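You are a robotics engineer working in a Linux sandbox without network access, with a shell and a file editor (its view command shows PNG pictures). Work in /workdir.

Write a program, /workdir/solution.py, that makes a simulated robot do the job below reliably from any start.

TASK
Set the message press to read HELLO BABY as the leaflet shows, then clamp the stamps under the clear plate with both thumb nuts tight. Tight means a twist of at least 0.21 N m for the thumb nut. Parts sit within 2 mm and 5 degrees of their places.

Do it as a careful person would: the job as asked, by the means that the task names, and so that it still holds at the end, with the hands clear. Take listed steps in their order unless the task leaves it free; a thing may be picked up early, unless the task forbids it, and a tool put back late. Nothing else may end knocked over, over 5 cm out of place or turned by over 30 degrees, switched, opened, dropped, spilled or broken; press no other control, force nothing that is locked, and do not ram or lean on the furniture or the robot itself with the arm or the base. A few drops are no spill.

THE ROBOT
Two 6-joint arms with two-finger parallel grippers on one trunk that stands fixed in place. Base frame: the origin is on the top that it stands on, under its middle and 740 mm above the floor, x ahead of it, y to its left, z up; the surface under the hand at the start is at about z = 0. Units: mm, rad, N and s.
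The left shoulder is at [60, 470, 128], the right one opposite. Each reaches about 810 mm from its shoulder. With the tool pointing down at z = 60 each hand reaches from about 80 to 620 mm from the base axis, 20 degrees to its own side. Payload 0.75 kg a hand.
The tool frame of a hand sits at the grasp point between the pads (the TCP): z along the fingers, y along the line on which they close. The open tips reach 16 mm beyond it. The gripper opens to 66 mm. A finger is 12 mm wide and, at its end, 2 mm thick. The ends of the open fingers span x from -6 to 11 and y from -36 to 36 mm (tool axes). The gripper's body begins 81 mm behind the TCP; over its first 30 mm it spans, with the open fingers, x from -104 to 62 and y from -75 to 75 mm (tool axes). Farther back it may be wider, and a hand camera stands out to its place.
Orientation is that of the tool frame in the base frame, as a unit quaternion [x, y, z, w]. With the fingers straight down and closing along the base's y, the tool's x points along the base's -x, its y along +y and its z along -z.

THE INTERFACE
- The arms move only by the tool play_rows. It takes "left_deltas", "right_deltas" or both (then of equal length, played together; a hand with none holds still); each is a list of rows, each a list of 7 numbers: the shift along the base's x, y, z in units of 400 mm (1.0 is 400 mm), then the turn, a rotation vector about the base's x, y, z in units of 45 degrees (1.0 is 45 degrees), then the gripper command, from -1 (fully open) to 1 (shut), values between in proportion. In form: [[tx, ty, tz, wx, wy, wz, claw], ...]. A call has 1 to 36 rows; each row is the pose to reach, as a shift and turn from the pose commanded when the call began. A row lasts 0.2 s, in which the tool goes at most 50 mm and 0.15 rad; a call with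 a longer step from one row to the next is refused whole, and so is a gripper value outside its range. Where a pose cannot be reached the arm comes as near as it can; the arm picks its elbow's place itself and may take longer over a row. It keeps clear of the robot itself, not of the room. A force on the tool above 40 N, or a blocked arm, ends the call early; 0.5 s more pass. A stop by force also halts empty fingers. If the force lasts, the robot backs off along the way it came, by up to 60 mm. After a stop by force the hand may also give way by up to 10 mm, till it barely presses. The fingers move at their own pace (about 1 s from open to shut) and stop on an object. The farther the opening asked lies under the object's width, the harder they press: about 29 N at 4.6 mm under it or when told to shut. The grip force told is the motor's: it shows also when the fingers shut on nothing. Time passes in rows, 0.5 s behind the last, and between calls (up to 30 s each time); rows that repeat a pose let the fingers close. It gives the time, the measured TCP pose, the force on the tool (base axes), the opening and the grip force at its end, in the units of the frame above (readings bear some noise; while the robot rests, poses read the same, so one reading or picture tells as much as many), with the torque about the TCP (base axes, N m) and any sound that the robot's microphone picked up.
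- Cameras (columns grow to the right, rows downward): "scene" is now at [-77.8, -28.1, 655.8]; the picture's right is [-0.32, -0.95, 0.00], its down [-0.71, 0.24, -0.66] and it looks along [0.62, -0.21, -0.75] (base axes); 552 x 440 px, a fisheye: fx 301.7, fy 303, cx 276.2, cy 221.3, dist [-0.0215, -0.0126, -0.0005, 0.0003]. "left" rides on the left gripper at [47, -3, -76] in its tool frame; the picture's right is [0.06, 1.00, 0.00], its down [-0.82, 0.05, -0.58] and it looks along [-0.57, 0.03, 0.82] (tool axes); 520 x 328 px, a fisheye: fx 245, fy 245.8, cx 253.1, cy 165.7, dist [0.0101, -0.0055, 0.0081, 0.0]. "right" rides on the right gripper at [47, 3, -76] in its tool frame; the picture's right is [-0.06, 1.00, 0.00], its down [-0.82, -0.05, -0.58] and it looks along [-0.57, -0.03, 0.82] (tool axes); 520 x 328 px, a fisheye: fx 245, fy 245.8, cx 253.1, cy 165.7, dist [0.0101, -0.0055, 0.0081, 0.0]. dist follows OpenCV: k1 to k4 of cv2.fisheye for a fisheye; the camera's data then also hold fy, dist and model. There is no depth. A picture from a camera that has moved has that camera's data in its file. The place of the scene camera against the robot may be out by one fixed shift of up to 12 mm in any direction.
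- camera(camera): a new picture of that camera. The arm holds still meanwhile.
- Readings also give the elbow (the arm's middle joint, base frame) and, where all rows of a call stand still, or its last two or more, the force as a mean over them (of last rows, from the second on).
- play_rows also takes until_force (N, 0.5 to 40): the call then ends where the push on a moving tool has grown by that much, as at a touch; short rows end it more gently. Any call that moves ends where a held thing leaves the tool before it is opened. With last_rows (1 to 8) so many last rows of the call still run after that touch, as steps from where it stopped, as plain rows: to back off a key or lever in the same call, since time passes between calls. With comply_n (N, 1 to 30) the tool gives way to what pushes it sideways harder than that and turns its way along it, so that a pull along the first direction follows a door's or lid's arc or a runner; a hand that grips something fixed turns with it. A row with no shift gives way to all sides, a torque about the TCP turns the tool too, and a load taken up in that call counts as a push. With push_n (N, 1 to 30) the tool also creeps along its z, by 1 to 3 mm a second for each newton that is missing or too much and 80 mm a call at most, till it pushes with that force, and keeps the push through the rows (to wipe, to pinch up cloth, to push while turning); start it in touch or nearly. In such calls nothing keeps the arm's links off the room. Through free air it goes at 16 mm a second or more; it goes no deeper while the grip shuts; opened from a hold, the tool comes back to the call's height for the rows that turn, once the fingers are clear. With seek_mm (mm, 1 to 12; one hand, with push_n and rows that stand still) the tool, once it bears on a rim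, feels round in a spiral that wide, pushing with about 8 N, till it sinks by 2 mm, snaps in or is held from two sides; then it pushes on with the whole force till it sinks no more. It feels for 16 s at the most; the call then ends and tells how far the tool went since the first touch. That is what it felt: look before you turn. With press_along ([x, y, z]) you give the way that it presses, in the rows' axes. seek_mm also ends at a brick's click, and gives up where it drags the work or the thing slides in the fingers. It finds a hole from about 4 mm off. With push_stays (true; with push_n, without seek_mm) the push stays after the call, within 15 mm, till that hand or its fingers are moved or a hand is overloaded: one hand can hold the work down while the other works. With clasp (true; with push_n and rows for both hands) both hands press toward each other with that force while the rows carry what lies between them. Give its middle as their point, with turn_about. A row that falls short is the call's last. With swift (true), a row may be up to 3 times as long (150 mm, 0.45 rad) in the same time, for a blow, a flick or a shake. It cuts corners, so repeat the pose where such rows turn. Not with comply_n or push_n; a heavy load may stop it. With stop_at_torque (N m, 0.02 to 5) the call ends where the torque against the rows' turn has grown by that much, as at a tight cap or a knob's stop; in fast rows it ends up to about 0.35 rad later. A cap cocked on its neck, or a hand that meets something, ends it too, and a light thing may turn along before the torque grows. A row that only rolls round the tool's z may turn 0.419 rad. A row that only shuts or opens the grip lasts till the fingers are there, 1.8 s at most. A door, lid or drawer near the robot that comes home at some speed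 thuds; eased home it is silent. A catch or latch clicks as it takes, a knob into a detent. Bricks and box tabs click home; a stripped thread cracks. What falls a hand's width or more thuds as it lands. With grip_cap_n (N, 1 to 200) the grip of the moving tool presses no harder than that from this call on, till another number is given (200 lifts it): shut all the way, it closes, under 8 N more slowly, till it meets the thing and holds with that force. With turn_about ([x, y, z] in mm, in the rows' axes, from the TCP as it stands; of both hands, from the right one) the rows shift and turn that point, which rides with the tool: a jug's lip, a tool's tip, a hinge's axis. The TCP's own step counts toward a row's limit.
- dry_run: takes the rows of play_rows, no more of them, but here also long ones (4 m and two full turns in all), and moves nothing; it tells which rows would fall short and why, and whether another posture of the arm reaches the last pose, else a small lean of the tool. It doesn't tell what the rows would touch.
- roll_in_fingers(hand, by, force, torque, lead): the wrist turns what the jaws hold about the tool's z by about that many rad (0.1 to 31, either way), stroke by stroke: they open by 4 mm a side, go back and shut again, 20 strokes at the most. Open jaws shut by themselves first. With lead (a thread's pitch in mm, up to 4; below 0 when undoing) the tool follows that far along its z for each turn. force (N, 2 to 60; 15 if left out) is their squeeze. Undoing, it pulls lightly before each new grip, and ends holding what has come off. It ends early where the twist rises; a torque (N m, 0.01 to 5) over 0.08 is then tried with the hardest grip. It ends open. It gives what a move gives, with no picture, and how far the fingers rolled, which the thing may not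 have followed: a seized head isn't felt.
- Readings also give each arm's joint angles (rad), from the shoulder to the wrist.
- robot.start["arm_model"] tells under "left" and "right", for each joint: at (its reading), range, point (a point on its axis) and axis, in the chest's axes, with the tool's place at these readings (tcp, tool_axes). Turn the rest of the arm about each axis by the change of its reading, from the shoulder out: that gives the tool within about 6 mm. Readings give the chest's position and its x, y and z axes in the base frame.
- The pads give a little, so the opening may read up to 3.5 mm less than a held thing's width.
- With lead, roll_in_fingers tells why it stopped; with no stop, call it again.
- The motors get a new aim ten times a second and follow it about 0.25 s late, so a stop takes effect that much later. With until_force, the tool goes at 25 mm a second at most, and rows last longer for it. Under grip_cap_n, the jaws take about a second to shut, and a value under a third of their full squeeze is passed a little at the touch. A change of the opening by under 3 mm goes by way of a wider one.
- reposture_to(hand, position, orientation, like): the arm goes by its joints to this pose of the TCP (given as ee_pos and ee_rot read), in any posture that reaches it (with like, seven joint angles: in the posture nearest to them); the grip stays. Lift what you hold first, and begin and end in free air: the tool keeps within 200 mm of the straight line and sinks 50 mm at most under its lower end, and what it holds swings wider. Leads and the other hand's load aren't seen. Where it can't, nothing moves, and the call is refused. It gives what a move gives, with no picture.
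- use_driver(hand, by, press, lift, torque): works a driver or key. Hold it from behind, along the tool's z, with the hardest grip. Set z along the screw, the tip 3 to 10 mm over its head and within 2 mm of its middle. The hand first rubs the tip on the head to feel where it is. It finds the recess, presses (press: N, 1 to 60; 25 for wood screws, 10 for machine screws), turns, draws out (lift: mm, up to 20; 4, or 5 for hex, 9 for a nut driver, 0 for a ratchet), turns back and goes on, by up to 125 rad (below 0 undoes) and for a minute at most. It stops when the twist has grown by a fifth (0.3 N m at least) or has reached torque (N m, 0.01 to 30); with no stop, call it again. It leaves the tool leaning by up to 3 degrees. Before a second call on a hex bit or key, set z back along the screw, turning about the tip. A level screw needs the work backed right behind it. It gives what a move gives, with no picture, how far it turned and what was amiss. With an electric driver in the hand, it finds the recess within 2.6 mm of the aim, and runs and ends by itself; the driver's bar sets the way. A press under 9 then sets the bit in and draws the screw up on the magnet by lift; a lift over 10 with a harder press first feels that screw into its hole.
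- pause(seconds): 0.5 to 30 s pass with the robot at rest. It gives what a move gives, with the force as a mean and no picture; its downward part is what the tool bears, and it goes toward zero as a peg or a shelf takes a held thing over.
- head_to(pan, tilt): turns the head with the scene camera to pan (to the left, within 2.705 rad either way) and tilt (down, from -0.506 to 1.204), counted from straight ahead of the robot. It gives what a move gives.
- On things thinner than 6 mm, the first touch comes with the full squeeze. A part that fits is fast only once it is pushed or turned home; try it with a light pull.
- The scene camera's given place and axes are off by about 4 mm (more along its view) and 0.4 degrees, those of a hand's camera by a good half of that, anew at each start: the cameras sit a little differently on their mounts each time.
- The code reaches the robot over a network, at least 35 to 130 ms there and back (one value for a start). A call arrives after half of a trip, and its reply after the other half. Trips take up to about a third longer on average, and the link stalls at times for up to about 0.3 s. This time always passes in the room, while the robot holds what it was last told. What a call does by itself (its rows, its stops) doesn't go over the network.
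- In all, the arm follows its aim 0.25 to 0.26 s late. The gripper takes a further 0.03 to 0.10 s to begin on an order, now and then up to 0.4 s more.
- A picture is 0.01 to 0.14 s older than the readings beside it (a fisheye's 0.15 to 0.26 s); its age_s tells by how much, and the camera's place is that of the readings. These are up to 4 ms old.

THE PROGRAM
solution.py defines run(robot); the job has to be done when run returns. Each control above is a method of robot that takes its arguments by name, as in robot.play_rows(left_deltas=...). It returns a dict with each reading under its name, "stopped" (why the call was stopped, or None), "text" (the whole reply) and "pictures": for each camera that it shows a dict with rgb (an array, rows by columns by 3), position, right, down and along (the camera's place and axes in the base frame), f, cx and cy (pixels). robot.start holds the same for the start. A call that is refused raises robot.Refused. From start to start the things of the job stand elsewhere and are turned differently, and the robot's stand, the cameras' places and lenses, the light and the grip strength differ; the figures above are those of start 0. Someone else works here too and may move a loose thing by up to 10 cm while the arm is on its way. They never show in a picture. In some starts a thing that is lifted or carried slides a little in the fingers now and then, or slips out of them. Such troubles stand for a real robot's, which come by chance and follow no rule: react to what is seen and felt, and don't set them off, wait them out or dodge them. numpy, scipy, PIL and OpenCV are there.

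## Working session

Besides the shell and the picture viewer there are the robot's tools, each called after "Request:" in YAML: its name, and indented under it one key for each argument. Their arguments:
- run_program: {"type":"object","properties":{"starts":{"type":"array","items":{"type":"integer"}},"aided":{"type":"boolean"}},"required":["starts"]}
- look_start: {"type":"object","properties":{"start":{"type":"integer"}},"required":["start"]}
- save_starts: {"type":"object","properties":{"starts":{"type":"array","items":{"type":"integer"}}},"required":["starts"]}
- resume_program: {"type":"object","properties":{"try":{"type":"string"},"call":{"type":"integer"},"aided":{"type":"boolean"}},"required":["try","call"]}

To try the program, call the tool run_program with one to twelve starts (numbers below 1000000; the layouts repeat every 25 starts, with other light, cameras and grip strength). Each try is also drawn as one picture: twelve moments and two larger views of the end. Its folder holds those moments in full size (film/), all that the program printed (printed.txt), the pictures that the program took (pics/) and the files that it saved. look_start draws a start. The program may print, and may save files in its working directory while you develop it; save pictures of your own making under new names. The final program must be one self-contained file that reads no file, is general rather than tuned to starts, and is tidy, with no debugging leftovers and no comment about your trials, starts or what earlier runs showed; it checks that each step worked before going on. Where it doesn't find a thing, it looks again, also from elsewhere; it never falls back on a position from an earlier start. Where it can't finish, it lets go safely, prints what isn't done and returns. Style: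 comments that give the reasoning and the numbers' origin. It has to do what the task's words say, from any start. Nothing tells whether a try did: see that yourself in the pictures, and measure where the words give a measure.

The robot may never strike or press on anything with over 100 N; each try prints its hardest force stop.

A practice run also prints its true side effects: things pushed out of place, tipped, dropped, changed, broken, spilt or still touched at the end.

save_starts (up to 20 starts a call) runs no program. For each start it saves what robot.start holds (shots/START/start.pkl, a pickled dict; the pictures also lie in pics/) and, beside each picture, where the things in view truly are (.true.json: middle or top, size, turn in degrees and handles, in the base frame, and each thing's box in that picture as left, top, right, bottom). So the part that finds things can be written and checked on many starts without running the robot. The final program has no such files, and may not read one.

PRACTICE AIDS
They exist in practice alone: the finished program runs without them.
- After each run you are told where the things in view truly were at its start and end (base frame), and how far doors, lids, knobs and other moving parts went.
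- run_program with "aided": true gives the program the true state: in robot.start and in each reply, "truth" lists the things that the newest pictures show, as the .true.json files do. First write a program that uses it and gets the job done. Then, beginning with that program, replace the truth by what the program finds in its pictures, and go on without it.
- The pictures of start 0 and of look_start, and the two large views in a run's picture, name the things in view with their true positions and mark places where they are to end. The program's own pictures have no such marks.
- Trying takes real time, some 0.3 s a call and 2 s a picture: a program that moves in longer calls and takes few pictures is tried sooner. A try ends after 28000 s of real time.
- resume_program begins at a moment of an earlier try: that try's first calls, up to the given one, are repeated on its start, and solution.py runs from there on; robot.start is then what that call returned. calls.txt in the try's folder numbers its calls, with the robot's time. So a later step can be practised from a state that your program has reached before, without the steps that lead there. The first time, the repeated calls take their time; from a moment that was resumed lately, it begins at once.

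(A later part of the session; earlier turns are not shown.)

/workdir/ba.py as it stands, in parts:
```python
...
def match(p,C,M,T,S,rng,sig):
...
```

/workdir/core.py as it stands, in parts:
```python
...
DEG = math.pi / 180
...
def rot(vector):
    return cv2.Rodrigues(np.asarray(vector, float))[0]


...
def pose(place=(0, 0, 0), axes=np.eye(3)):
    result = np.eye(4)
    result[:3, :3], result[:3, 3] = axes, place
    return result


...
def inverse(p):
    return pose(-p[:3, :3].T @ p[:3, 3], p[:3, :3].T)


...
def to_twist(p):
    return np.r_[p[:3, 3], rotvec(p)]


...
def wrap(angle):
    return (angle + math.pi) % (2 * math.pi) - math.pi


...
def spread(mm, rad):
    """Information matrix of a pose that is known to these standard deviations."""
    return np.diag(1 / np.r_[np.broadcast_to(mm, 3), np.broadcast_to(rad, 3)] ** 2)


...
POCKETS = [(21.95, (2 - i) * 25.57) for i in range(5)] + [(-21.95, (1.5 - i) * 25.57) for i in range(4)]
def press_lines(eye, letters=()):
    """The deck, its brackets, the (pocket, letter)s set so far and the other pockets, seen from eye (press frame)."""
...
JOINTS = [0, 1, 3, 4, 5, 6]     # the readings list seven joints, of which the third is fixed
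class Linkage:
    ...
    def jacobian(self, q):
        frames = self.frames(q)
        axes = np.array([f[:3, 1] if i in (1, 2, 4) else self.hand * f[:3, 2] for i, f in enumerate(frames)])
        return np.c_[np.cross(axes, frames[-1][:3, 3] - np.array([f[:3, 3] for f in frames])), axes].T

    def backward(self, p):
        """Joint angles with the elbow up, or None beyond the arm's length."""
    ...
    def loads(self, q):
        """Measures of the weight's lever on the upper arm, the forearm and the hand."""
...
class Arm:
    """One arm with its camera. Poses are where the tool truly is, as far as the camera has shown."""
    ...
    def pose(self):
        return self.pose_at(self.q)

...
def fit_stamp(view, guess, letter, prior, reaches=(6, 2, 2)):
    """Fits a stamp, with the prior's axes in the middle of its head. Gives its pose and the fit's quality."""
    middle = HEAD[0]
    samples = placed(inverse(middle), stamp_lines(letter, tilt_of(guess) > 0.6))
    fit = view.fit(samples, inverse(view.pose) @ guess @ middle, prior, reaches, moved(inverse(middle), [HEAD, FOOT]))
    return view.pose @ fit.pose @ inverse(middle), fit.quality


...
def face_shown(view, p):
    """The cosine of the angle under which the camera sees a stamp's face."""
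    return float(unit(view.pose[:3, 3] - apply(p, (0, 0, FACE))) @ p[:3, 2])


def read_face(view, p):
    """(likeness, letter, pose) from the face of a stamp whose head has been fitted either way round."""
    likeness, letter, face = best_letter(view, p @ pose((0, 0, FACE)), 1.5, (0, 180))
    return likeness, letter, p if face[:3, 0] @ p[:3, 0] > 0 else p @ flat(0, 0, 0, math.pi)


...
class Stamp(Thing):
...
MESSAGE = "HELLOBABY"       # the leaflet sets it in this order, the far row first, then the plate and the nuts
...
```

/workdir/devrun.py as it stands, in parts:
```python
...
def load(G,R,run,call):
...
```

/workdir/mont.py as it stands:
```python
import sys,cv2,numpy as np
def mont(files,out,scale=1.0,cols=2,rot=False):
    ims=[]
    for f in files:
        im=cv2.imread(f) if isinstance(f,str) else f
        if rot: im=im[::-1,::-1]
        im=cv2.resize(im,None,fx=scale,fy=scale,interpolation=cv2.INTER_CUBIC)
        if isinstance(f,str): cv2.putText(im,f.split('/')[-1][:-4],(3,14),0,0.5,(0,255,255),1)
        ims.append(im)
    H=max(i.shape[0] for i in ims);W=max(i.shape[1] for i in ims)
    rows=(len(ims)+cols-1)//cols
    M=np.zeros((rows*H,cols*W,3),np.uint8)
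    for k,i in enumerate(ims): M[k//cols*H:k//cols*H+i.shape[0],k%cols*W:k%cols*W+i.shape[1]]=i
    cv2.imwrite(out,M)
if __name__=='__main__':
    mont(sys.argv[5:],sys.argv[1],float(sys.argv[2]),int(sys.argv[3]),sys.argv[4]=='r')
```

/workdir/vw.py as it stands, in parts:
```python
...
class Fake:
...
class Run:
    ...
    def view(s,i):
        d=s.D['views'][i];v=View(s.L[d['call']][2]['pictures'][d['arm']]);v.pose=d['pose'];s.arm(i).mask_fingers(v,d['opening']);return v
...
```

```bash
cd /workdir; cat > an40.py <<'E'
"""command (cumulative) vs readings in joint space"""
from vw import *
import glob
def table(d):
    L=pickle.load(open(d+'/log.pkl','rb'));out=[]
    for name in('left','right'):
        a=Arm(Fake(L[0][2]),name);aim=a.aim.copy();way=np.zeros(6);qa=a.link.backward(aim);prev=None;first=True
        for i,(n,k,r) in enumerate(L):
            if n!='play_rows' or name+'_deltas' not in k: continue
            if r['stopped'] or 'out of reach' in r['text']: break
            D=np.array(k[name+'_deltas']);Q=[]
            for row in D:
                p=pose(aim[:3,3]+row[:3]*400,rot(row[3:6]*45*DEG)@aim[:3,:3]);q=a.link.backward(p)
                if q is None: q=qa
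                Q.append(q)
            aim=p;Q=np.array([qa]+Q);Q[:,5]=np.unwrap(Q[:,5]);qa=Q[-1]
            rd=np.array(r[name+'_joint angles'])[JOINTS]
            out.append(dict(run=d[5:],arm=name,call=i,Q=Q,q=rd,loads=a.link.loads(rd),F=np.array(r[name+'_ft_force']),w=r[name+'_grip_width'],grip=D[-1,6],t=r['t'],z=r[name+'_ee_pos'][2],J=a.link.jacobian(rd)))
    return out
if __name__=='__main__':
    T=[]
    for d in sorted(glob.glob('runs/01[56]*')): T+=table(d)
    pickle.dump(T,open('cmd.pkl','wb'));print(len(T))
    for e in T:
        if e['run']=='016_start42' and e['arm']=='right' and 222<e['call']<242 or e['run']=='015_start26' and e['arm']=='left' and 150<e['call']<204:
            u,f,tw,h=e['loads'];sag=np.array([0,15*u+7.5*f,11*f,8*tw,10*h,0])
            print(e['call'],len(e['Q']),'d',wrap(e['q']-e['Q'][-1])*1e3-sag,'moved',(e['Q'][-1]-e['Q'][0])*1e3, 'last',(e['Q'][-1]-e['Q'][-4:][0])[1:3]*1e3)
E
python an40.py
```

```text
5207
168 15 d [-3.91 -4.78 -7.97  1.64  2.95 -3.53] moved [1268.84  407.96  216.86  -12.36 -621.67  706.12] last [15.64 13.16]
170 6 d [ 4.43 -7.68 -6.95 -1.28  0.46  4.7 ] moved [ -13.34   56.55   42.64   10.01 -104.62   -8.23] last [18.45 10.59]
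171 3 d [ 4.43 -3.72 -6.93 -1.28  0.5   4.7 ] moved [0. 0. 0. 0. 0. 0.] last [0. 0.]
173 20 d [-2.68 -9.14 -7.8  -2.62 -1.55  6.17] moved [   19.11   243.22  -436.36     3.25   215.24 -1500.47] last [12.31 11.56]
175 6 d [ -3.69  -5.25 -13.7   -0.04   7.14   2.06] moved [  1.01  23.03  48.3   -2.55 -88.8  -15.89] last [ 9.01 17.46]
176 4 d [ -3.69 -10.63 -16.99  -0.03  13.88   2.04] moved [ 0.    5.38  3.29 -0.01 -8.76  0.02] last [5.38 3.29]
177 3 d [-3.7  13.4   2.54  0.01  3.19 -2.94] moved [  0.   -24.03 -19.54  -0.04   9.67  -0.01] last [-24.03 -19.54]
178 3 d [-3.7  11.42  2.53  0.01  4.18 -2.94] moved [0. 0. 0. 0. 0. 0.] last [0. 0.]
179 6 d [-3.69 17.45  8.04 -0.   -3.52 -2.73] moved [ -0.01 -57.7  -45.02  -0.03 103.75  -0.21] last [-12.57 -11.46]
180 23 d [ 5.45 -4.01 11.61  0.69 -3.25 -7.44] moved [-1287.14  -652.46   189.12     6.26   500.84   833.71] last [ 3.16 -7.09]
196 32 d [-1.03 -7.84 -6.36 -1.57 -3.99  5.49] moved [  764.49  1303.25 -1300.03    -7.83   -27.56 -2506.92] last [-0.33 27.51]
198 6 d [  2.82 -10.24 -13.23  -0.42   3.16  -2.94] moved [ -9.85  51.13  71.94   5.91 -84.79   8.43] last [ 5.3  16.77]
199 3 d [  2.82 -10.24 -11.23  -0.42   1.16  -2.94] moved [0. 0. 0. 0. 0. 0.] last [0. 0.]
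201 16 d [ -1.11 -13.91  -6.32  -7.79   1.16   1.26] moved [ 590.93 -114.42  183.21   69.87  -58.9   662.79] last [ 6.52 14.97]
203 5 d [ -4.41   8.57 -19.53  -1.18  11.22  -3.81] moved [ 10.3  -22.43  48.29 -33.82 -73.34  36.07] last [-0.84 27.63]
223 5 d [ -5.37 -10.31  -5.81  -7.46   1.4   -0.58] moved [  3.98  33.7   44.12   9.81 -51.77   2.43] last [ 5.35 18.23]
225 4 d [ -5.37 -11.57  -2.79  -7.47  -2.3   -0.56] moved [-0.    3.26  4.02  0.01 -7.32 -0.03] last [3.26 4.02]
227 3 d [ -5.37 -11.57  -2.79  -7.47  -2.3   -0.56] moved [ 0.  0.  0. -0. -0.  0.] last [0. 0.]
228 3 d [-5.37 -8.59 -2.78 -7.47  1.77  1.44] moved [0. 0. 0. 0. 0. 0.] last [0. 0.]
229 6 d [-5.36 14.43 11.41 -2.24 -4.29  1.13] moved [ -0.   -59.83 -68.48  -0.2   97.06   0.32] last [ -7.51 -14.75]
231 10 d [  0.26 -12.54   0.    -2.76   1.56   5.45] moved [ 296.38  369.71 -611.93   -0.5   282.26  -95.32] last [-2.13 31.  ]
233 5 d [ 8.04 -5.63  8.55 -2.28 -6.27 10.08] moved [-10.78  -6.91  71.47  -9.56 -47.94 -26.63] last [-2.17 30.27]
235 6 d [ -3.31 -11.63  -0.56  -1.69  -0.35   0.07] moved [ 11.35  31.88  55.17   6.46 -68.83  10.01] last [ 5.28 16.84]
236 3 d [ -3.31 -11.62   6.45  -3.7   -7.35   0.07] moved [0. 0. 0. 0. 0. 0.] last [0. 0.]
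238 36 d [  2.2  -11.79  -3.55   3.1   -2.51  -8.25] moved [-332.51 -428.48  692.69   -4.76 -288.17 3226.31] last [ 9.76 12.1 ]
240 5 d [ -7.75 -17.98   7.49   5.04   0.95  -9.81] moved [ 16.95  37.9  -19.95  -8.99  -6.26   8.56] last [19.41 -5.34]
```

```bash
cd /workdir; cat > an41.py <<'E'
import pickle,numpy as np
np.set_printoptions(linewidth=220,suppress=True,precision=1)
T=pickle.load(open('cmd.pkl','rb'))
for e in T:
    if (e['run'],e['call']) in(('016_start42',231),('016_start42',233),('016_start42',235),('015_start26',196),('015_start26',198)):
        u,f,tw,h=e['loads'];sag=np.array([0,15*u+7.5*f,11*f,8*tw,10*h,0])
        print(e['run'],e['call'])
        for j in(1,2,4): print('  ',j,((e['Q'][:,j]-e['q'][j])*1e3+sag[j])[-11:])
E
python an41.py
```

```text
015_start26 196
   1 [-455.  -389.3 -319.  -242.3 -154.6  -46.6   33.     8.2    7.9    7.8    7.8]
   2 [658.3 571.6 473.9 361.6 225.1  46.3 -86.6 -21.1  -2.2   6.4   6.4]
   4 [-175.2 -154.3 -127.   -91.5  -43.    27.5   80.6   31.2   12.5    4.     4. ]
015_start26 198
   1 [-40.9  -3.3   4.9   8.6  10.2  10.2]
   2 [-58.7 -28.5  -3.5   8.   13.2  13.2]
   4 [81.6 48.9 19.   3.8 -3.2 -3.2]
016_start42 231
   1 [-357.2 -311.  -251.2 -171.6  -57.7   45.7   14.7   13.2   12.5   12.5]
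   2 [611.9 562.4 456.1 311.4  98.6 -95.2 -31.   -9.7  -0.   -0. ]
   4 [-283.8 -251.8 -197.3 -124.3  -17.8   76.9   27.4    7.5   -1.6   -1.6]
016_start42 233
   1 [12.5  7.8  6.3  5.6  5.6]
   2 [-80.  -38.8 -18.   -8.5  -8.5]
   4 [54.2 27.  12.7  6.3  6.3]
016_start42 235
   1 [-20.2 -21.    6.3  10.   11.6  11.6]
   2 [-54.6 -49.8 -16.3  -4.7   0.6   0.6]
   4 [69.2 63.9 22.5  7.3  0.3  0.3]
```

```bash
cd /workdir; cat > an42.py <<'E'
import pickle,numpy as np,collections
np.set_printoptions(linewidth=220,suppress=True,precision=2)
T=pickle.load(open('cmd.pkl','rb'))
G=collections.defaultdict(list)
for e in T: G[e['run'],e['arm']].append(e)
FR=np.array([4.2,10,8.5,3,3,4])*1e-3
def sim(E,tau,order=1):
    x=E[0]['Q'][0].copy();f1=x.copy();f2=x.copy();W=[]
    for e in E:
        Q=e['Q'].copy();sh=Q[0,5]-f1[5];sh=np.round(sh/(2*np.pi))*2*np.pi;Q[:,5]-=sh
        Q=np.vstack([Q,[Q[-1]]*12]);n=5;a=1-np.exp(-0.2/n/(tau/order)) if tau else 1
        for A,B in zip(Q,Q[1:]):
            for s in range(1,n+1):
                c=A+(B-A)*s/n;f1+=a*(c-f1);f2=f1.copy() if order==1 else f2+a*(f1-f2)
                x=np.clip(x,f2-FR,f2+FR)
        W.append((Q[-1]-x)/FR)
    return np.array(W)
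def wrap(a): return (a+np.pi)%(2*np.pi)-np.pi
for tau,order in((0,1),(0.1,1),(0.15,1),(0.2,1),(0.25,1),(0.3,1),(0.2,2),(0.25,2),(0.35,2)):
    R=[]
    for k,E in G.items():
        W=sim(E,tau,order)
        free=np.array([len(e['Q'])>4 and np.abs(e['Q'][-1]-e['Q'][0])[:5].max()>0.03 and (e['z']>47 and len(e['Q'])>8 or e['Q'][-1][2]<e['Q'][0][2]-0.02) for e in E])
        if free.sum()<25: continue
        d=np.array([wrap(e['q']-e['Q'][-1]) for e in E])[free]*1e3;Ld=np.array([e['loads'] for e in E])[free];W=W[free];r=[]
        for j in range(6):
            X=np.c_[np.ones(len(d)),W[:,j],Ld[:,[[],[0,1],[1],[2],[3],[]][j]]];w=np.ones(len(d))
            for _ in range(5):
                b=np.linalg.lstsq(X*w[:,None],d[:,j]*w,rcond=None)[0];res=d[:,j]-X@b;w=1/np.sqrt(1+(res/3)**2)
            r.append(res)
        R.append(np.array(r).T)
    R=np.vstack(R);print(tau,order,len(R),'rms',np.sqrt((R**2).mean(0)),'p99',np.percentile(np.abs(R),99,axis=0))
E
time python an42.py
```

```text
0 1 1576 rms [2.57 3.99 4.67 2.38 4.12 4.02] p99 [ 8.   13.46 15.67  6.58 11.55 11.49]
0.1 1 1576 rms [2.57 3.92 4.66 2.38 4.12 3.79] p99 [ 8.03 13.21 15.68  6.58 11.55 10.15]
0.15 1 1576 rms [2.57 3.88 4.71 2.38 4.12 3.86] p99 [ 8.05 12.89 16.49  6.6  11.55 10.45]
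0.2 1 1576 rms [2.56 3.96 5.33 2.38 4.12 3.91] p99 [ 8.09 12.96 18.79  6.59 11.55 10.72]
0.25 1 1576 rms [2.56 4.31 5.87 2.38 4.11 3.94] p99 [ 8.12 15.91 20.02  6.55 11.55 10.88]
0.3 1 1576 rms [2.56 4.79 6.19 2.37 4.1  3.95] p99 [ 8.13 18.83 20.    6.5  11.47 10.92]
0.2 2 1576 rms [2.57 3.88 4.65 2.38 4.12 3.84] p99 [ 8.05 12.93 15.91  6.59 11.55 10.43]
0.25 2 1576 rms [2.57 3.89 4.87 2.38 4.12 3.87] p99 [ 8.07 12.79 16.5   6.59 11.55 10.58]
0.35 2 1576 rms [2.56 4.21 5.69 2.38 4.12 3.93] p99 [ 8.12 14.44 19.79  6.56 11.55 10.85]
real	2m22.586s
user	2m17.975s
sys	0m0.110s
```

```bash
cd /workdir; cat > an43.py <<'E'
"""hypothesis test of seated stamps"""
from vw import *
import glob,re
def press_in(v,press,letters):
    guess=inverse(v.pose)@press
    for reaches in ((6,2,2),(14,6,2,2)):
        fit=v.fit(press_lines(inverse(guess)[:3,3],letters),guess,spread(reaches[0]/2.5,0.015),reaches)
        if fit.quality>0.5: return v.pose@fit.pose
def test(v,seat,letter):
    p,q=fit_stamp(v,seat,letter,spread((0.6,0.6,0.3),(0.01,0.01,0.025)),(4,2,2))
    like,read,turned=read_face(v,p)
    return q,like,read==letter and (letter in'HO' or turned is p),to_twist(inverse(seat)@p)
def cases(d):
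    n=0;out={}
    for l in open(d+'/notes.txt'):
        m=re.match(r'\[c\d+ v(\d+) \S+\] (.*)',l)
        if not m: continue
        w=m[2].split()
        if w[0]=='insert': ins=True
        if w[0]=='seated?' and w[1]=='stamp':
            i=int(m[1])
            if ins: n=min(n+1,9);out[i]=(n,[n-1]);ins=False
            elif i not in out: out[i]=(n,list(range(9)) if n==9 else [n-1])
    return out
if __name__=='__main__':
  res=[]
  for d in sorted(glob.glob('runs/01[56]*'))[int(sys.argv[1])::2]:
    R=Run(d[5:])
    for i,(n,ks) in cases(d).items():
        v=R.view(i);P=press_in(v,R.press,list(zip(POCKETS,MESSAGE))[:n])
        if P is None: print('no press',d,i);continue
        for k in ks:
            seat=P@Stamp.seat(POCKETS[k]);r=test(v,seat,MESSAGE[k])
            # negatives: as if the stamp stood 5 mm higher / 2 mm aside
            neg=[test(v,seat@pose(o),MESSAGE[k]) for o in((0,0,-5),(2,0,0))]
            res.append((d[5:],i,k,len(ks),np.linalg.norm(seat[:3,3]-v.pose[:3,3]),face_shown(v,seat),r,neg))
  pickle.dump(res,open(f'seat{sys.argv[1]}.pkl','wb'))
E
(python an43.py 0 & python an43.py 1; wait); cat > an44.py <<'E'
import pickle,numpy as np
np.set_printoptions(linewidth=220,suppress=True,precision=2)
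R=pickle.load(open('seat0.pkl','rb'))+pickle.load(open('seat1.pkl','rb'))
for far in(False,True):
    S=[r for r in R if (r[3]>1)==far and not(r[0]=='016_start42' and r[2]==8)]
    for name,f in(('pos',lambda r:r[6]),('5up',lambda r:r[7][0]),('2aside',lambda r:r[7][1])):
        A=np.array([[f(r)[0],f(r)[1],f(r)[2],*np.abs(f(r)[3][:3]),abs(f(r)[3][5])*1e3] for r in S])
        print('far' if far else 'near',name,len(A));print(np.percentile(A,[0,1,5,50,95,99,100],axis=0).T)
for r in R:
    if r[0]=='016_start42' and r[2]==8 or r[6][0]<0.6 or not r[6][2] or np.abs(r[6][3][:2]).max()>0.9: print(r[:4],round(r[4]),round(r[5],2),np.round(r[6][:3],2),r[6][3]*[1,1,1,1e3,1e3,1e3])
E
python an44.py
```

```text
near pos 146
[[ 0.62  0.7   0.74  0.82  0.9   0.91  0.94]
 [ 0.94  0.95  0.96  0.98  0.99  0.99  0.99]
 [ 1.    1.    1.    1.    1.    1.    1.  ]
 [ 0.    0.    0.01  0.13  0.32  0.38  0.45]
 [ 0.    0.    0.01  0.15  0.42  0.6   0.64]
 [ 0.    0.    0.01  0.05  0.16  0.2   0.26]
 [ 0.07  0.09  0.19  3.17 10.85 15.41 22.22]]
near 5up 146
[[ 0.32  0.49  0.56  0.65  0.74  0.77  0.8 ]
 [ 0.43  0.92  0.93  0.96  0.98  0.98  0.99]
 [ 0.    1.    1.    1.    1.    1.    1.  ]
 [ 0.    0.    0.01  0.22  0.61  0.94  0.97]
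 [ 0.11  0.13  0.99  1.69  2.15  2.36  2.48]
 [ 0.    0.14  0.26  0.43  0.54  0.57  0.63]
 [ 0.03  0.05  0.36  5.86 19.75 26.22 29.44]]
near 2aside 146
[[ 0.62  0.7   0.73  0.82  0.9   0.91  0.94]
 [ 0.94  0.96  0.96  0.98  0.99  0.99  0.99]
 [ 1.    1.    1.    1.    1.    1.    1.  ]
 [ 1.53  1.54  1.65  1.92  2.15  2.26  2.3 ]
 [ 0.    0.01  0.02  0.15  0.41  0.56  0.65]
 [ 0.    0.    0.01  0.05  0.18  0.23  0.25]
 [ 0.03  0.03  0.24  3.46 10.97 15.94 21.46]]
far pos 411
[[ 0.    0.    0.56  0.76  0.93  0.98  0.99]
 [ 0.    0.    0.41  0.97  0.99  0.99  0.99]
 [ 0.    0.    0.    1.    1.    1.    1.  ]
 [ 0.    0.    0.01  0.12  0.41  0.59  0.96]
 [ 0.    0.    0.01  0.16  0.43  0.58  0.94]
 [ 0.    0.    0.    0.04  0.11  0.16  0.19]
 [ 0.    0.    0.29  5.72 17.31 24.19 28.02]]
far 5up 411
[[ 0.    0.    0.44  0.68  0.85  0.91  0.96]
 [ 0.    0.    0.12  0.96  0.98  0.99  0.99]
 [ 0.    0.    0.    1.    1.    1.    1.  ]
 [ 0.    0.    0.05  1.06  1.94  2.34  2.39]
 [ 0.    0.    0.04  0.85  2.12  2.4   2.62]
 [ 0.    0.    0.01  0.26  0.5   0.6   0.73]
 [ 0.    0.    0.37  6.45 20.8  28.49 35.28]]
far 2aside 411
[[ 0.    0.    0.51  0.75  0.93  0.98  0.99]
 [ 0.    0.    0.4   0.97  0.99  0.99  0.99]
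 [ 0.    0.    0.    1.    1.    1.    1.  ]
 [ 0.    0.    1.05  1.81  2.15  2.41  2.53]
 [ 0.    0.    0.    0.16  0.44  0.61  1.25]
 [ 0.    0.    0.    0.1   0.23  0.27  0.31]
 [ 0.    0.    0.4   5.83 18.71 23.34 45.53]]
('015_start26', 81, 4, 9) 184 0.96 [0. 0. 0.] [0. 0. 0. 0. 0. 0.]
('015_start31', 87, 2, 9) 176 0.97 [0.6  0.96 1.  ] [-0.28  0.94  0.04  6.26  0.29 -9.28]
('015_start31', 88, 2, 9) 176 0.97 [0.55 0.97 1.  ] [-0.19  0.76  0.02  0.9  -1.57 -2.21]
('015_start31', 88, 3, 9) 177 0.96 [0.6  0.96 1.  ] [ 0.05 -0.58 -0.02 -6.    1.35  7.88]
('015_start31', 88, 7, 9) 191 0.88 [0.68 0.63 0.  ] [ 0.    0.09 -0.01  1.09  1.89  6.53]
('016_start25', 92, 0, 9) 226 0.75 [0. 0. 0.] [ 0.  0. -0.  0.  0.  0.]
('016_start25', 92, 1, 9) 211 0.81 [0.75 0.   0.  ] [ 0.29  0.53  0.08  1.91 -1.58  9.1 ]
('016_start25', 92, 5, 9) 221 0.77 [0.59 0.95 1.  ] [-0.13  0.17  0.01  3.46 -2.05 -4.18]
('016_start25', 93, 0, 9) 220 0.77 [0.77 0.   0.  ] [ 0.12  0.07  0.    2.03 -1.82  8.03]
('016_start25', 93, 1, 9) 206 0.84 [0.93 0.82 0.  ] [ 0.25 -0.06 -0.01  2.88 -2.26 15.66]
('016_start25', 93, 5, 9) 217 0.78 [0.62 0.81 0.  ] [-0.15  0.05  0.03  1.56  0.59 -2.25]
('016_start30', 83, 0, 9) 181 0.95 [0. 0. 0.] [-0.  0.  0.  0.  0.  0.]
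('016_start30', 83, 1, 9) 176 0.99 [0.85 0.57 0.  ] [  0.24   0.44  -0.02  11.86  -0.47 -12.66]
('016_start41', 87, 0, 9) 183 0.96 [0.77 0.   0.  ] [-0.33 -0.29  0.   -0.87  0.97  0.44]
('015_start27', 90, 4, 9) 183 0.96 [0.78 0.   0.  ] [-0.28  0.27 -0.   -3.01 -0.73 -1.45]
('016_start35', 111, 4, 9) 179 0.99 [0.62 0.72 0.  ] [  0.14  -0.48  -0.01 -11.98  -0.86  17.06]
('016_start35', 111, 5, 9) 198 0.87 [0.58 0.98 1.  ] [ 0.06  0.02 -0.03  3.9  -0.75 -2.61]
('016_start35', 111, 7, 9) 187 0.94 [0.59 0.97 1.  ] [  0.08   0.08  -0.06   5.13  -2.09 -19.13]
('016_start35', 111, 8, 9) 186 0.94 [0.51 0.98 1.  ] [ 0.07  0.09 -0.05  1.58  1.64  6.32]
('016_start35', 112, 0, 9) 201 0.85 [0.67 0.58 0.  ] [-0.34 -0.2   0.   -4.05  1.6   1.5 ]
('016_start35', 112, 3, 9) 179 0.99 [0.68 0.94 1.  ] [-0.1   0.93  0.05  7.63  3.32 22.2 ]
('016_start35', 112, 5, 9) 203 0.84 [0.54 0.94 1.  ] [ 0.02 -0.18 -0.04  2.48  1.73  7.1 ]
('016_start35', 112, 8, 9) 187 0.93 [0.46 0.95 1.  ] [ 0.33  0.09 -0.03  0.15 -2.79  5.31]
('016_start35', 115, 4, 9) 193 0.92 [0.52 0.   0.  ] [-0.11  0.42 -0.02  2.18  0.14 -2.99]
('016_start35', 115, 8, 9) 183 0.99 [0.76 0.   0.  ] [ 0.03 -0.43  0.01 -5.59  0.39 -2.55]
('016_start35', 117, 0, 9) 209 0.82 [0.59 0.91 1.  ] [ -0.54   0.33  -0.     5.77   5.83 -10.64]
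('016_start35', 117, 3, 9) 183 0.97 [0.58 0.9  1.  ] [-0.32 -0.08  0.    0.2   6.42 -2.8 ]
('016_start35', 117, 4, 9) 181 0.98 [0.5  0.95 1.  ] [ 0.18  0.07  0.06  0.06 -2.16 -0.38]
('016_start35', 117, 5, 9) 214 0.8 [0.55 0.93 1.  ] [ 0.04 -0.37 -0.06  2.06  2.49  6.79]
('016_start35', 117, 8, 9) 194 0.9 [0.52 0.86 1.  ] [ 0.12  0.29 -0.03  1.61  2.49  1.79]
('016_start35', 118, 0, 9) 194 0.88 [0.56 0.92 1.  ] [ 0.05  0.19  0.03  4.15 -3.88  2.07]
('016_start35', 118, 3, 9) 179 0.97 [0.49 0.93 1.  ] [-0.19 -0.21 -0.    3.47  3.77 14.63]
('016_start35', 118, 5, 9) 203 0.83 [0.57 0.91 1.  ] [  0.06  -0.41  -0.06   0.83   1.58 -25.94]
('016_start35', 118, 7, 9) 193 0.88 [0.66 0.81 0.  ] [-0.21 -0.34 -0.06  1.34  7.    7.81]
('016_start35', 122, 4, 9) 194 0.91 [0.69 0.44 0.  ] [ 0.05 -0.1  -0.   -4.76  0.24  1.2 ]
('016_start35', 122, 7, 9) 182 0.99 [0.82 0.   0.  ] [-0.96 -0.04 -0.    0.37  0.55 15.45]
('016_start35', 122, 8, 9) 187 0.96 [0. 0. 0.] [-0.  0.  0.  0.  0.  0.]
('016_start35', 123, 3, 9) 181 0.99 [0.81 0.   0.  ] [-0.08 -0.48  0.   -4.11 -0.05 -2.36]
('016_start35', 123, 4, 9) 186 0.95 [0. 0. 0.] [-0.  0.  0.  0.  0.  0.]
('016_start35', 123, 7, 9) 182 0.98 [0.71 0.   0.  ] [ 0.11 -0.29 -0.    2.82  0.07  5.69]
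('016_start35', 123, 8, 9) 185 0.96 [0. 0. 0.] [-0. -0.  0.  0.  0.  0.]
('016_start35', 125, 3, 9) 179 0.99 [0.54 0.97 1.  ] [ -0.37   0.14  -0.1    4.11  10.72 -14.68]
('016_start35', 125, 5, 9) 203 0.84 [0.56 0.95 1.  ] [ 0.06 -0.17 -0.04  2.62  0.18  4.33]
('016_start35', 125, 8, 9) 188 0.92 [0.49 0.96 1.  ] [ 0.34  0.1  -0.04  0.14 -3.63  4.85]
('016_start35', 126, 3, 9) 178 0.98 [0.97 0.   0.  ] [-0.66  0.31 -0.   -0.31 -0.66  5.49]
('016_start35', 126, 4, 9) 184 0.94 [0. 0. 0.] [ 0. -0.  0.  0.  0.  0.]
('016_start35', 126, 6, 9) 180 0.97 [0.59 0.97 1.  ] [-0.32  0.34 -0.    3.79 -2.4   0.71]
('016_start35', 126, 8, 9) 184 0.94 [0.59 0.92 1.  ] [  0.06   0.05  -0.03 -10.23   2.6   12.51]
('016_start37', 82, 4, 9) 186 0.97 [0.84 0.   0.  ] [-0.18  0.19 -0.   -0.84  0.83 -0.88]
('016_start42', 112, 8, 1) 137 0.93 [0.54 0.96 1.  ] [ -0.74  -0.98   0.06   0.54  -5.8  -54.41]
('016_start42', 113, 8, 9) 195 0.89 [0.68 0.88 1.  ] [ -0.41  -1.78   0.18  -3.57  -4.65 -23.42]
('016_start42', 114, 0, 9) 179 0.96 [0. 0. 0.] [-0. -0.  0.  0.  0.  0.]
('016_start42', 114, 8, 9) 189 0.9 [0.62 0.73 1.  ] [  0.28  -0.58   0.17   2.41  -5.21 -18.91]
('016_start42', 115, 3, 9) 197 0.88 [0.59 0.97 1.  ] [ 0.1   0.19 -0.04  4.61 -1.29 -5.82]
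('016_start42', 115, 8, 9) 187 0.94 [0.72 0.92 1.  ] [-0.79  0.52  0.01 -1.22 -1.05 18.77]
```

```bash
cd /workdir; grep -E "MOVE|TROUBLE" runs/016_start41/notes.txt | cut -c1-230; grep -E "TROUBLE" runs/01[56]*/notes.txt | cut -c1-200 | grep -v start41
```

```text
[c59 v24 t130] MOVE stamp H [97.16  5.69  0.12] left 4.75 40.7 True [217.49 127.98]
[c61 v25 t136] TROUBLE the stamp H is no longer where it was
[c69 v28 t147] MOVE stamp H [76.37 55.94  0.06] left 5.84 36.5 False [ 80. 100.]
[c82 v31 t167] MOVE stamp H [81.29 98.6  -3.01] left 1.01 40.7 True [217.49 127.98]
[c95 v36 t185] MOVE stamp E [ 81.53 -94.57   0.2 ] left 1.26 40.7 True [217.57 102.41]
[c110 v42 t206] MOVE stamp L [336.73 151.88   0.03] left 1.12 40.7 True [217.66  76.84]
[c123 v47 t231] MOVE stamp L [355.39 -98.14   0.05] right 1.56 40.7 True [217.75  51.27]
[c137 v52 t254] MOVE stamp O [-35.01 378.78   0.16] left 9.43 40.7 True [217.83  25.7 ]
[c139 v52 t264] TROUBLE the left arm was stopped: out of reach
[c141 v52 t266] MOVE stamp O [-35.01 378.78   0.16] left 8.98 40.7 True [217.83  25.7 ]
[c142 v52 t276] TROUBLE the left arm was stopped: out of reach
[c144 v52 t278] MOVE stamp O [-35.01 378.78   0.16] left 12.93 40.7 True [217.83  25.7 ]
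[c145 v52 t285] TROUBLE the left arm was stopped: out of reach
[c147 v52 t288] MOVE stamp O [-35.01 378.78   0.16] left 12.98 40.7 True [217.83  25.7 ]
[c148 v52 t297] TROUBLE the left arm was stopped: out of reach
[c150 v52 t299] MOVE stamp O [-35.01 378.78   0.16] left 16.93 40.7 True [217.83  25.7 ]
[c151 v52 t307] TROUBLE the left arm was stopped: out of reach
[c153 v52 t309] MOVE stamp O [-35.01 378.78   0.16] left 16.98 40.7 True [217.83  25.7 ]
[c154 v52 t318] TROUBLE the left arm was stopped: out of reach
[c156 v52 t321] MOVE stamp O [-35.01 378.78   0.16] left 16.98 40.7 False [ 60. 300.]
[c168 v55 t343] MOVE stamp O [ 58.99 299.66  -0.78] left 1.04 40.7 True [217.83  25.7 ]
[c181 v60 t360] MOVE stamp B [ 30.31 155.42   0.03] left 1.36 40.7 True [173.63 115.05]
[c197 v66 t395] MOVE stamp A [ 55.13 219.     0.09] left 1.14 40.7 True [173.72  89.48]
[c211 v71 t420] MOVE stamp B [ 336.54 -224.45    0.14] right 1.59 40.7 True [173.8   63.91]
[c233 v80 t450] MOVE stamp Y [256.35 447.53   0.17] left 1.66 40.7 True [173.89  38.34]
[c251 v87 t485] MOVE plate [308.59 310.01   0.23] left 0.11 42.4 True [195.71  76.77]
[c264 v92 t508] MOVE nut [ 286.5  -103.65    0.1 ] right 5.66 41.4 False [320. -20.]
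[c277 v95 t562] MOVE nut [318.97 -18.19   1.2 ] left 0.52 41.4 True [195.42 160.76]
[c354 v107 t756] MOVE nut [ 426.9  -166.18    0.02] right 6.37 41.4 False [ 340. -100.]
[c367 v110 t813] MOVE nut [340.81 -97.87   0.92] right 0.02 41.4 True [195.99  -7.23]
runs/015_start26/notes.txt:[c459 v112 t846] TROUBLE the right arm was stopped: stopped in row 4 (right hand): the torque grew by the amount asked; the commanded pose is now the measured one
runs/015_start44/notes.txt:[c295 v109 t496] TROUBLE the left arm was stopped: stopped in row 5 (left hand): the torque grew by the amount asked; the commanded pose is now the measured one
runs/016_start33/notes.txt:[c220 v82 t381] TROUBLE the plate is no longer where it was
runs/016_start33/notes.txt:[c391 v114 t721] TROUBLE the right arm was stopped: stopped in row 10 (right hand): the torque grew by the amount asked; the commanded pose is now the measured one
runs/016_start34/notes.txt:[c179 v71 t319] TROUBLE the stamp B is no longer where it was
runs/016_start35/notes.txt:[c125 v49 t222] TROUBLE the stamp is no longer where it was
runs/016_start35/notes.txt:[c167 v63 t337] TROUBLE the fingers met something above the stamp L
runs/016_start35/notes.txt:[c315 v119 t568] TROUBLE the fingers find no room at the stamp H
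runs/016_start36/notes.txt:[c92 v37 t163] TROUBLE the right arm does not reach [219.  33.  61.]
runs/016_start36/notes.txt:[c184 v69 t300] TROUBLE the left arm was stopped: out of reach
runs/016_start36/notes.txt:[c235 v86 t423] TROUBLE the nut is no longer where it was
runs/016_start42/notes.txt:[c151 v61 t260] TROUBLE the left arm does not reach [271. -29.  59.]
```

```bash
cd /workdir; grep -E "MOVE|TROUBLE|measure stamp L|tipped" runs/016_start35/notes.txt | sed -n 1,75p | cut -c1-220
```

```text
[c29 v11 t71] measure stamp L [ 0.09  3.13  0.47 -0.01  0.01  2.34]
[c52 v22 t107]   tipped [(0.88, None, [-0.7, 0.7, -0.0]), (0.88, None, [-0.7, 0.7, -0.0]), (0.87, None, [-0.7, 0.7, -0.0]), (0.65, None, [0.7, -0.7, 0.0])]
[c59 v24 t119] MOVE stamp H [ 342.04 -296.07    0.11] right 1.58 40.7 True [266.42 -68.72]
[c80 v33 t142] MOVE stamp E [ 348.49 -372.76    0.08] right 1.16 40.7 True [266.46 -94.29]
[c95 v39 t163] MOVE stamp L [ 424.09 -246.87    0.14] right 1.16 40.7 True [ 266.5  -119.86]
[c97 v40 t170] measure stamp L [ -0.09   0.13   1.14  -5.46 -15.54 -15.83]
[c108 v44 t185] measure stamp L [-0.34 -0.71 -0.87  1.14  6.72 17.41]
[c108 v44 t185] MOVE stamp [189.83  15.5   11.44] right 20.0 40.7 False [106.5  20. ]
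[c110 v45 t196]   tipped [(0.79, None, [-0.7, 0.7, 0.0]), (0.78, None, [-0.7, 0.7, 0.0]), (0.65, None, [0.7, -0.7, 0.0]), (0.64, None, [-0.7, 0.7, 0.0])]
[c112 v46 t200]   tipped [(0.75, None, [-0.7, 0.7, 0.0]), (0.75, None, [-0.7, 0.7, 0.0]), (0.71, None, [-0.7, 0.7, 0.0]), (0.58, None, [-0.7, -0.7, 0.0])]
[c123 v48 t218] MOVE stamp [104.56  20.87  10.36] right 19.37 40.7 False [120.  20.]
[c125 v49 t222] TROUBLE the stamp is no longer where it was
[c134 v51 t240]   tipped [(0.65, None, [-1.0, 0.0, -0.0]), (0.64, None, [1.0, -0.0, 0.0]), (0.57, None, [-1.0, 0.0, 0.0]), (0.55, None, [1.0, -0.0, -0.0])]
[c134 v51 t240] MOVE stamp [135.    25.46  11.09] left 18.15 40.7 False [113.25  48.31]
[c136 v52 t251]   tipped [(0.81, None, [1.0, -0.0, 0.0]), (0.81, None, [1.0, -0.0, 0.0]), (0.81, None, [1.0, -0.0, 0.0]), (0.6, None, [-1.0, 0.0, 0.1])]
[c136 v52 t251] MOVE stamp [108.53  25.78  10.74] left 18.75 40.7 False [120.  20.]
[c138 v53 t260]   tipped [(0.84, None, [1.0, -0.0, -0.0]), (0.74, None, [1.0, 0.0, 0.0]), (0.6, None, [-0.1, -1.0, -0.0]), (0.6, None, [1.0, 0.2, 0.0])]
[c138 v53 t260] MOVE stamp [121.32  26.76  13.33] left 19.44 36.5 False [120.  20.]
[c140 v54 t269]   tipped [(0.56, None, [-1.0, -0.0, -0.0]), (0.49, None, [-1.0, -0.0, 0.0]), (0.44, None, [-0.1, -1.0, 0.0]), (0.44, None, [1.0, 0.2, -0.0])]
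[c140 v54 t269] MOVE stamp [134.08  26.03  11.22] left 18.15 40.7 False [113.25  48.31]
[c142 v55 t277]   tipped [(0.79, None, [1.0, -0.0, 0.0]), (0.79, None, [1.0, -0.0, 0.0]), (0.78, None, [1.0, -0.0, 0.0]), (0.48, None, [-1.0, 0.0, -0.0])]
[c142 v55 t277] MOVE stamp [107.64  25.4   10.71] left 18.78 40.7 False [120.  20.]
[c144 v56 t287]   tipped [(1.14, 'L', [1.0, -0.0, -0.0]), (0.99, 'L', [1.0, -0.1, -0.0]), (0.85, None, [1.0, -0.0, -0.0]), (0.65, None, [-1.0, 0.0, 0.0])]
[c144 v56 t287] measure stamp L [ 1.27 -0.13 -1.47 -0.03  0.04 -3.12]
[c144 v56 t287] MOVE stamp L [106.22  26.72  10.94] left 19.26 40.7 False [120.  40.]
[c146 v57 t297]   tipped [(0.58, None, [1.0, -0.0, -0.0]), (0.55, None, [-1.0, 0.0, 0.0]), (0.49, None, [-0.9, 0.4, 0.0]), (0.47, None, [-1.0, 0.0, -0.0])]
[c146 v57 t297] measure stamp L [  0.21   0.31   0.38 -10.94  -3.7   -5.93]
[c157 v59 t316] MOVE stamp L [118.68  38.08  -3.11] right 1.67 40.7 True [ 266.54 -145.43]
[c160 v60 t327] measure stamp L [  1.37   2.46   0.63 231.21 155.3   30.18]
[c160 v60 t327] MOVE stamp L [116.25  36.65   2.9 ] right 2.35 40.7 True [ 266.54 -145.43]
[c162 v61 t330] measure stamp L [  0.24   0.44  -5.51 101.93   6.3  -13.48]
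[c162 v61 t330] MOVE stamp L [115.93  34.83   3.6 ] right 2.83 40.7 True [ 266.54 -145.43]
[c164 v62 t333] measure stamp L [  0.74  -2.31  -4.78   1.48   1.89 -10.07]
[c166 v63 t335] measure stamp L [   3.75   -2.35   -4.79  -86.64 -112.68   43.01]
[c167 v63 t337] TROUBLE the fingers met something above the stamp L
[c169 v63 t340] MOVE stamp L [114.09  37.14   2.07] right 1.96 40.7 True [ 266.54 -145.43]
[c171 v64 t342] measure stamp L [   1.34   -5.64   -0.13 -253.83  -44.     19.19]
[c184 v69 t359] measure stamp L [ -0.16  -0.12  -0.08  -6.26   8.07 -13.88]
[c184 v69 t359] MOVE stamp O [120.38 -75.6    0.14] right 1.14 40.7 True [ 266.58 -171.  ]
[c197 v74 t379] MOVE stamp B [ 428.65 -459.57    0.09] right 1.11 40.7 True [222.54 -81.57]
[c218 v83 t404] MOVE stamp A [ 344.81 -176.6     0.21] right 1.05 40.7 True [ 222.58 -107.14]
[c231 v88 t420] MOVE stamp B [118.98 195.1    0.1 ] left 5.55 40.7 False [120. 100.]
[c244 v91 t446] MOVE stamp B [119.62 101.69  -0.73] right 1.87 40.7 True [ 222.62 -132.71]
[c266 v100 t474] MOVE stamp Y [286.86 268.14   0.15] left 5.86 40.7 False [120.   0.]
[c279 v103 t498] MOVE stamp Y [121.78   1.45  -0.77] right 1.63 40.7 True [ 222.66 -158.28]
[c297 v110 t526] measure stamp L [ -0.61  -0.9    1.9  -10.54 -12.11 -21.83]
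[c297 v110 t526] measure stamp L [ -0.43   0.1    1.81  13.81 -12.78  -8.92]
[c299 v111 t535] measure stamp L [ 0.14 -0.12 -1.96 -0.    0.   -3.02]
[c309 v116 t553] measure stamp L [ -0.61  -0.97   1.79 -15.77  -9.97  -6.99]
[c309 v116 t553] measure stamp L [-0.61 -0.06  2.01 10.28 -8.82 -0.56]
[c311 v117 t562] measure stamp L [-1.59  0.22 -3.16 -5.4  20.62 -4.92]
[c313 v118 t565] measure stamp L [-0.27 -0.32 -0.19  0.37  4.79 27.38]
[c315 v119 t568] TROUBLE the fingers find no room at the stamp H
[c327 v124 t587] measure stamp L [ -0.82  -1.07   2.17 -15.65  -5.57 -25.78]
[c327 v124 t587] measure stamp L [ -0.23  -0.     1.16   9.78  -8.47 -12.61]
[c329 v125 t596] measure stamp L [-0.7   0.19 -0.15 10.05 21.57 16.85]
[c331 v126 t600] MOVE plate [410.45  44.51   0.95] right 2.51 42.4 True [ 244.55 -119.89]
[c350 v134 t629] MOVE nut [ 114.64 -276.54    0.23] right 0.41 41.4 True [244.42 -35.89]
[c495 v159 t867] MOVE nut [ 480.55 -346.71    0.22] right 0.5 41.4 True [ 244.68 -203.89]
```

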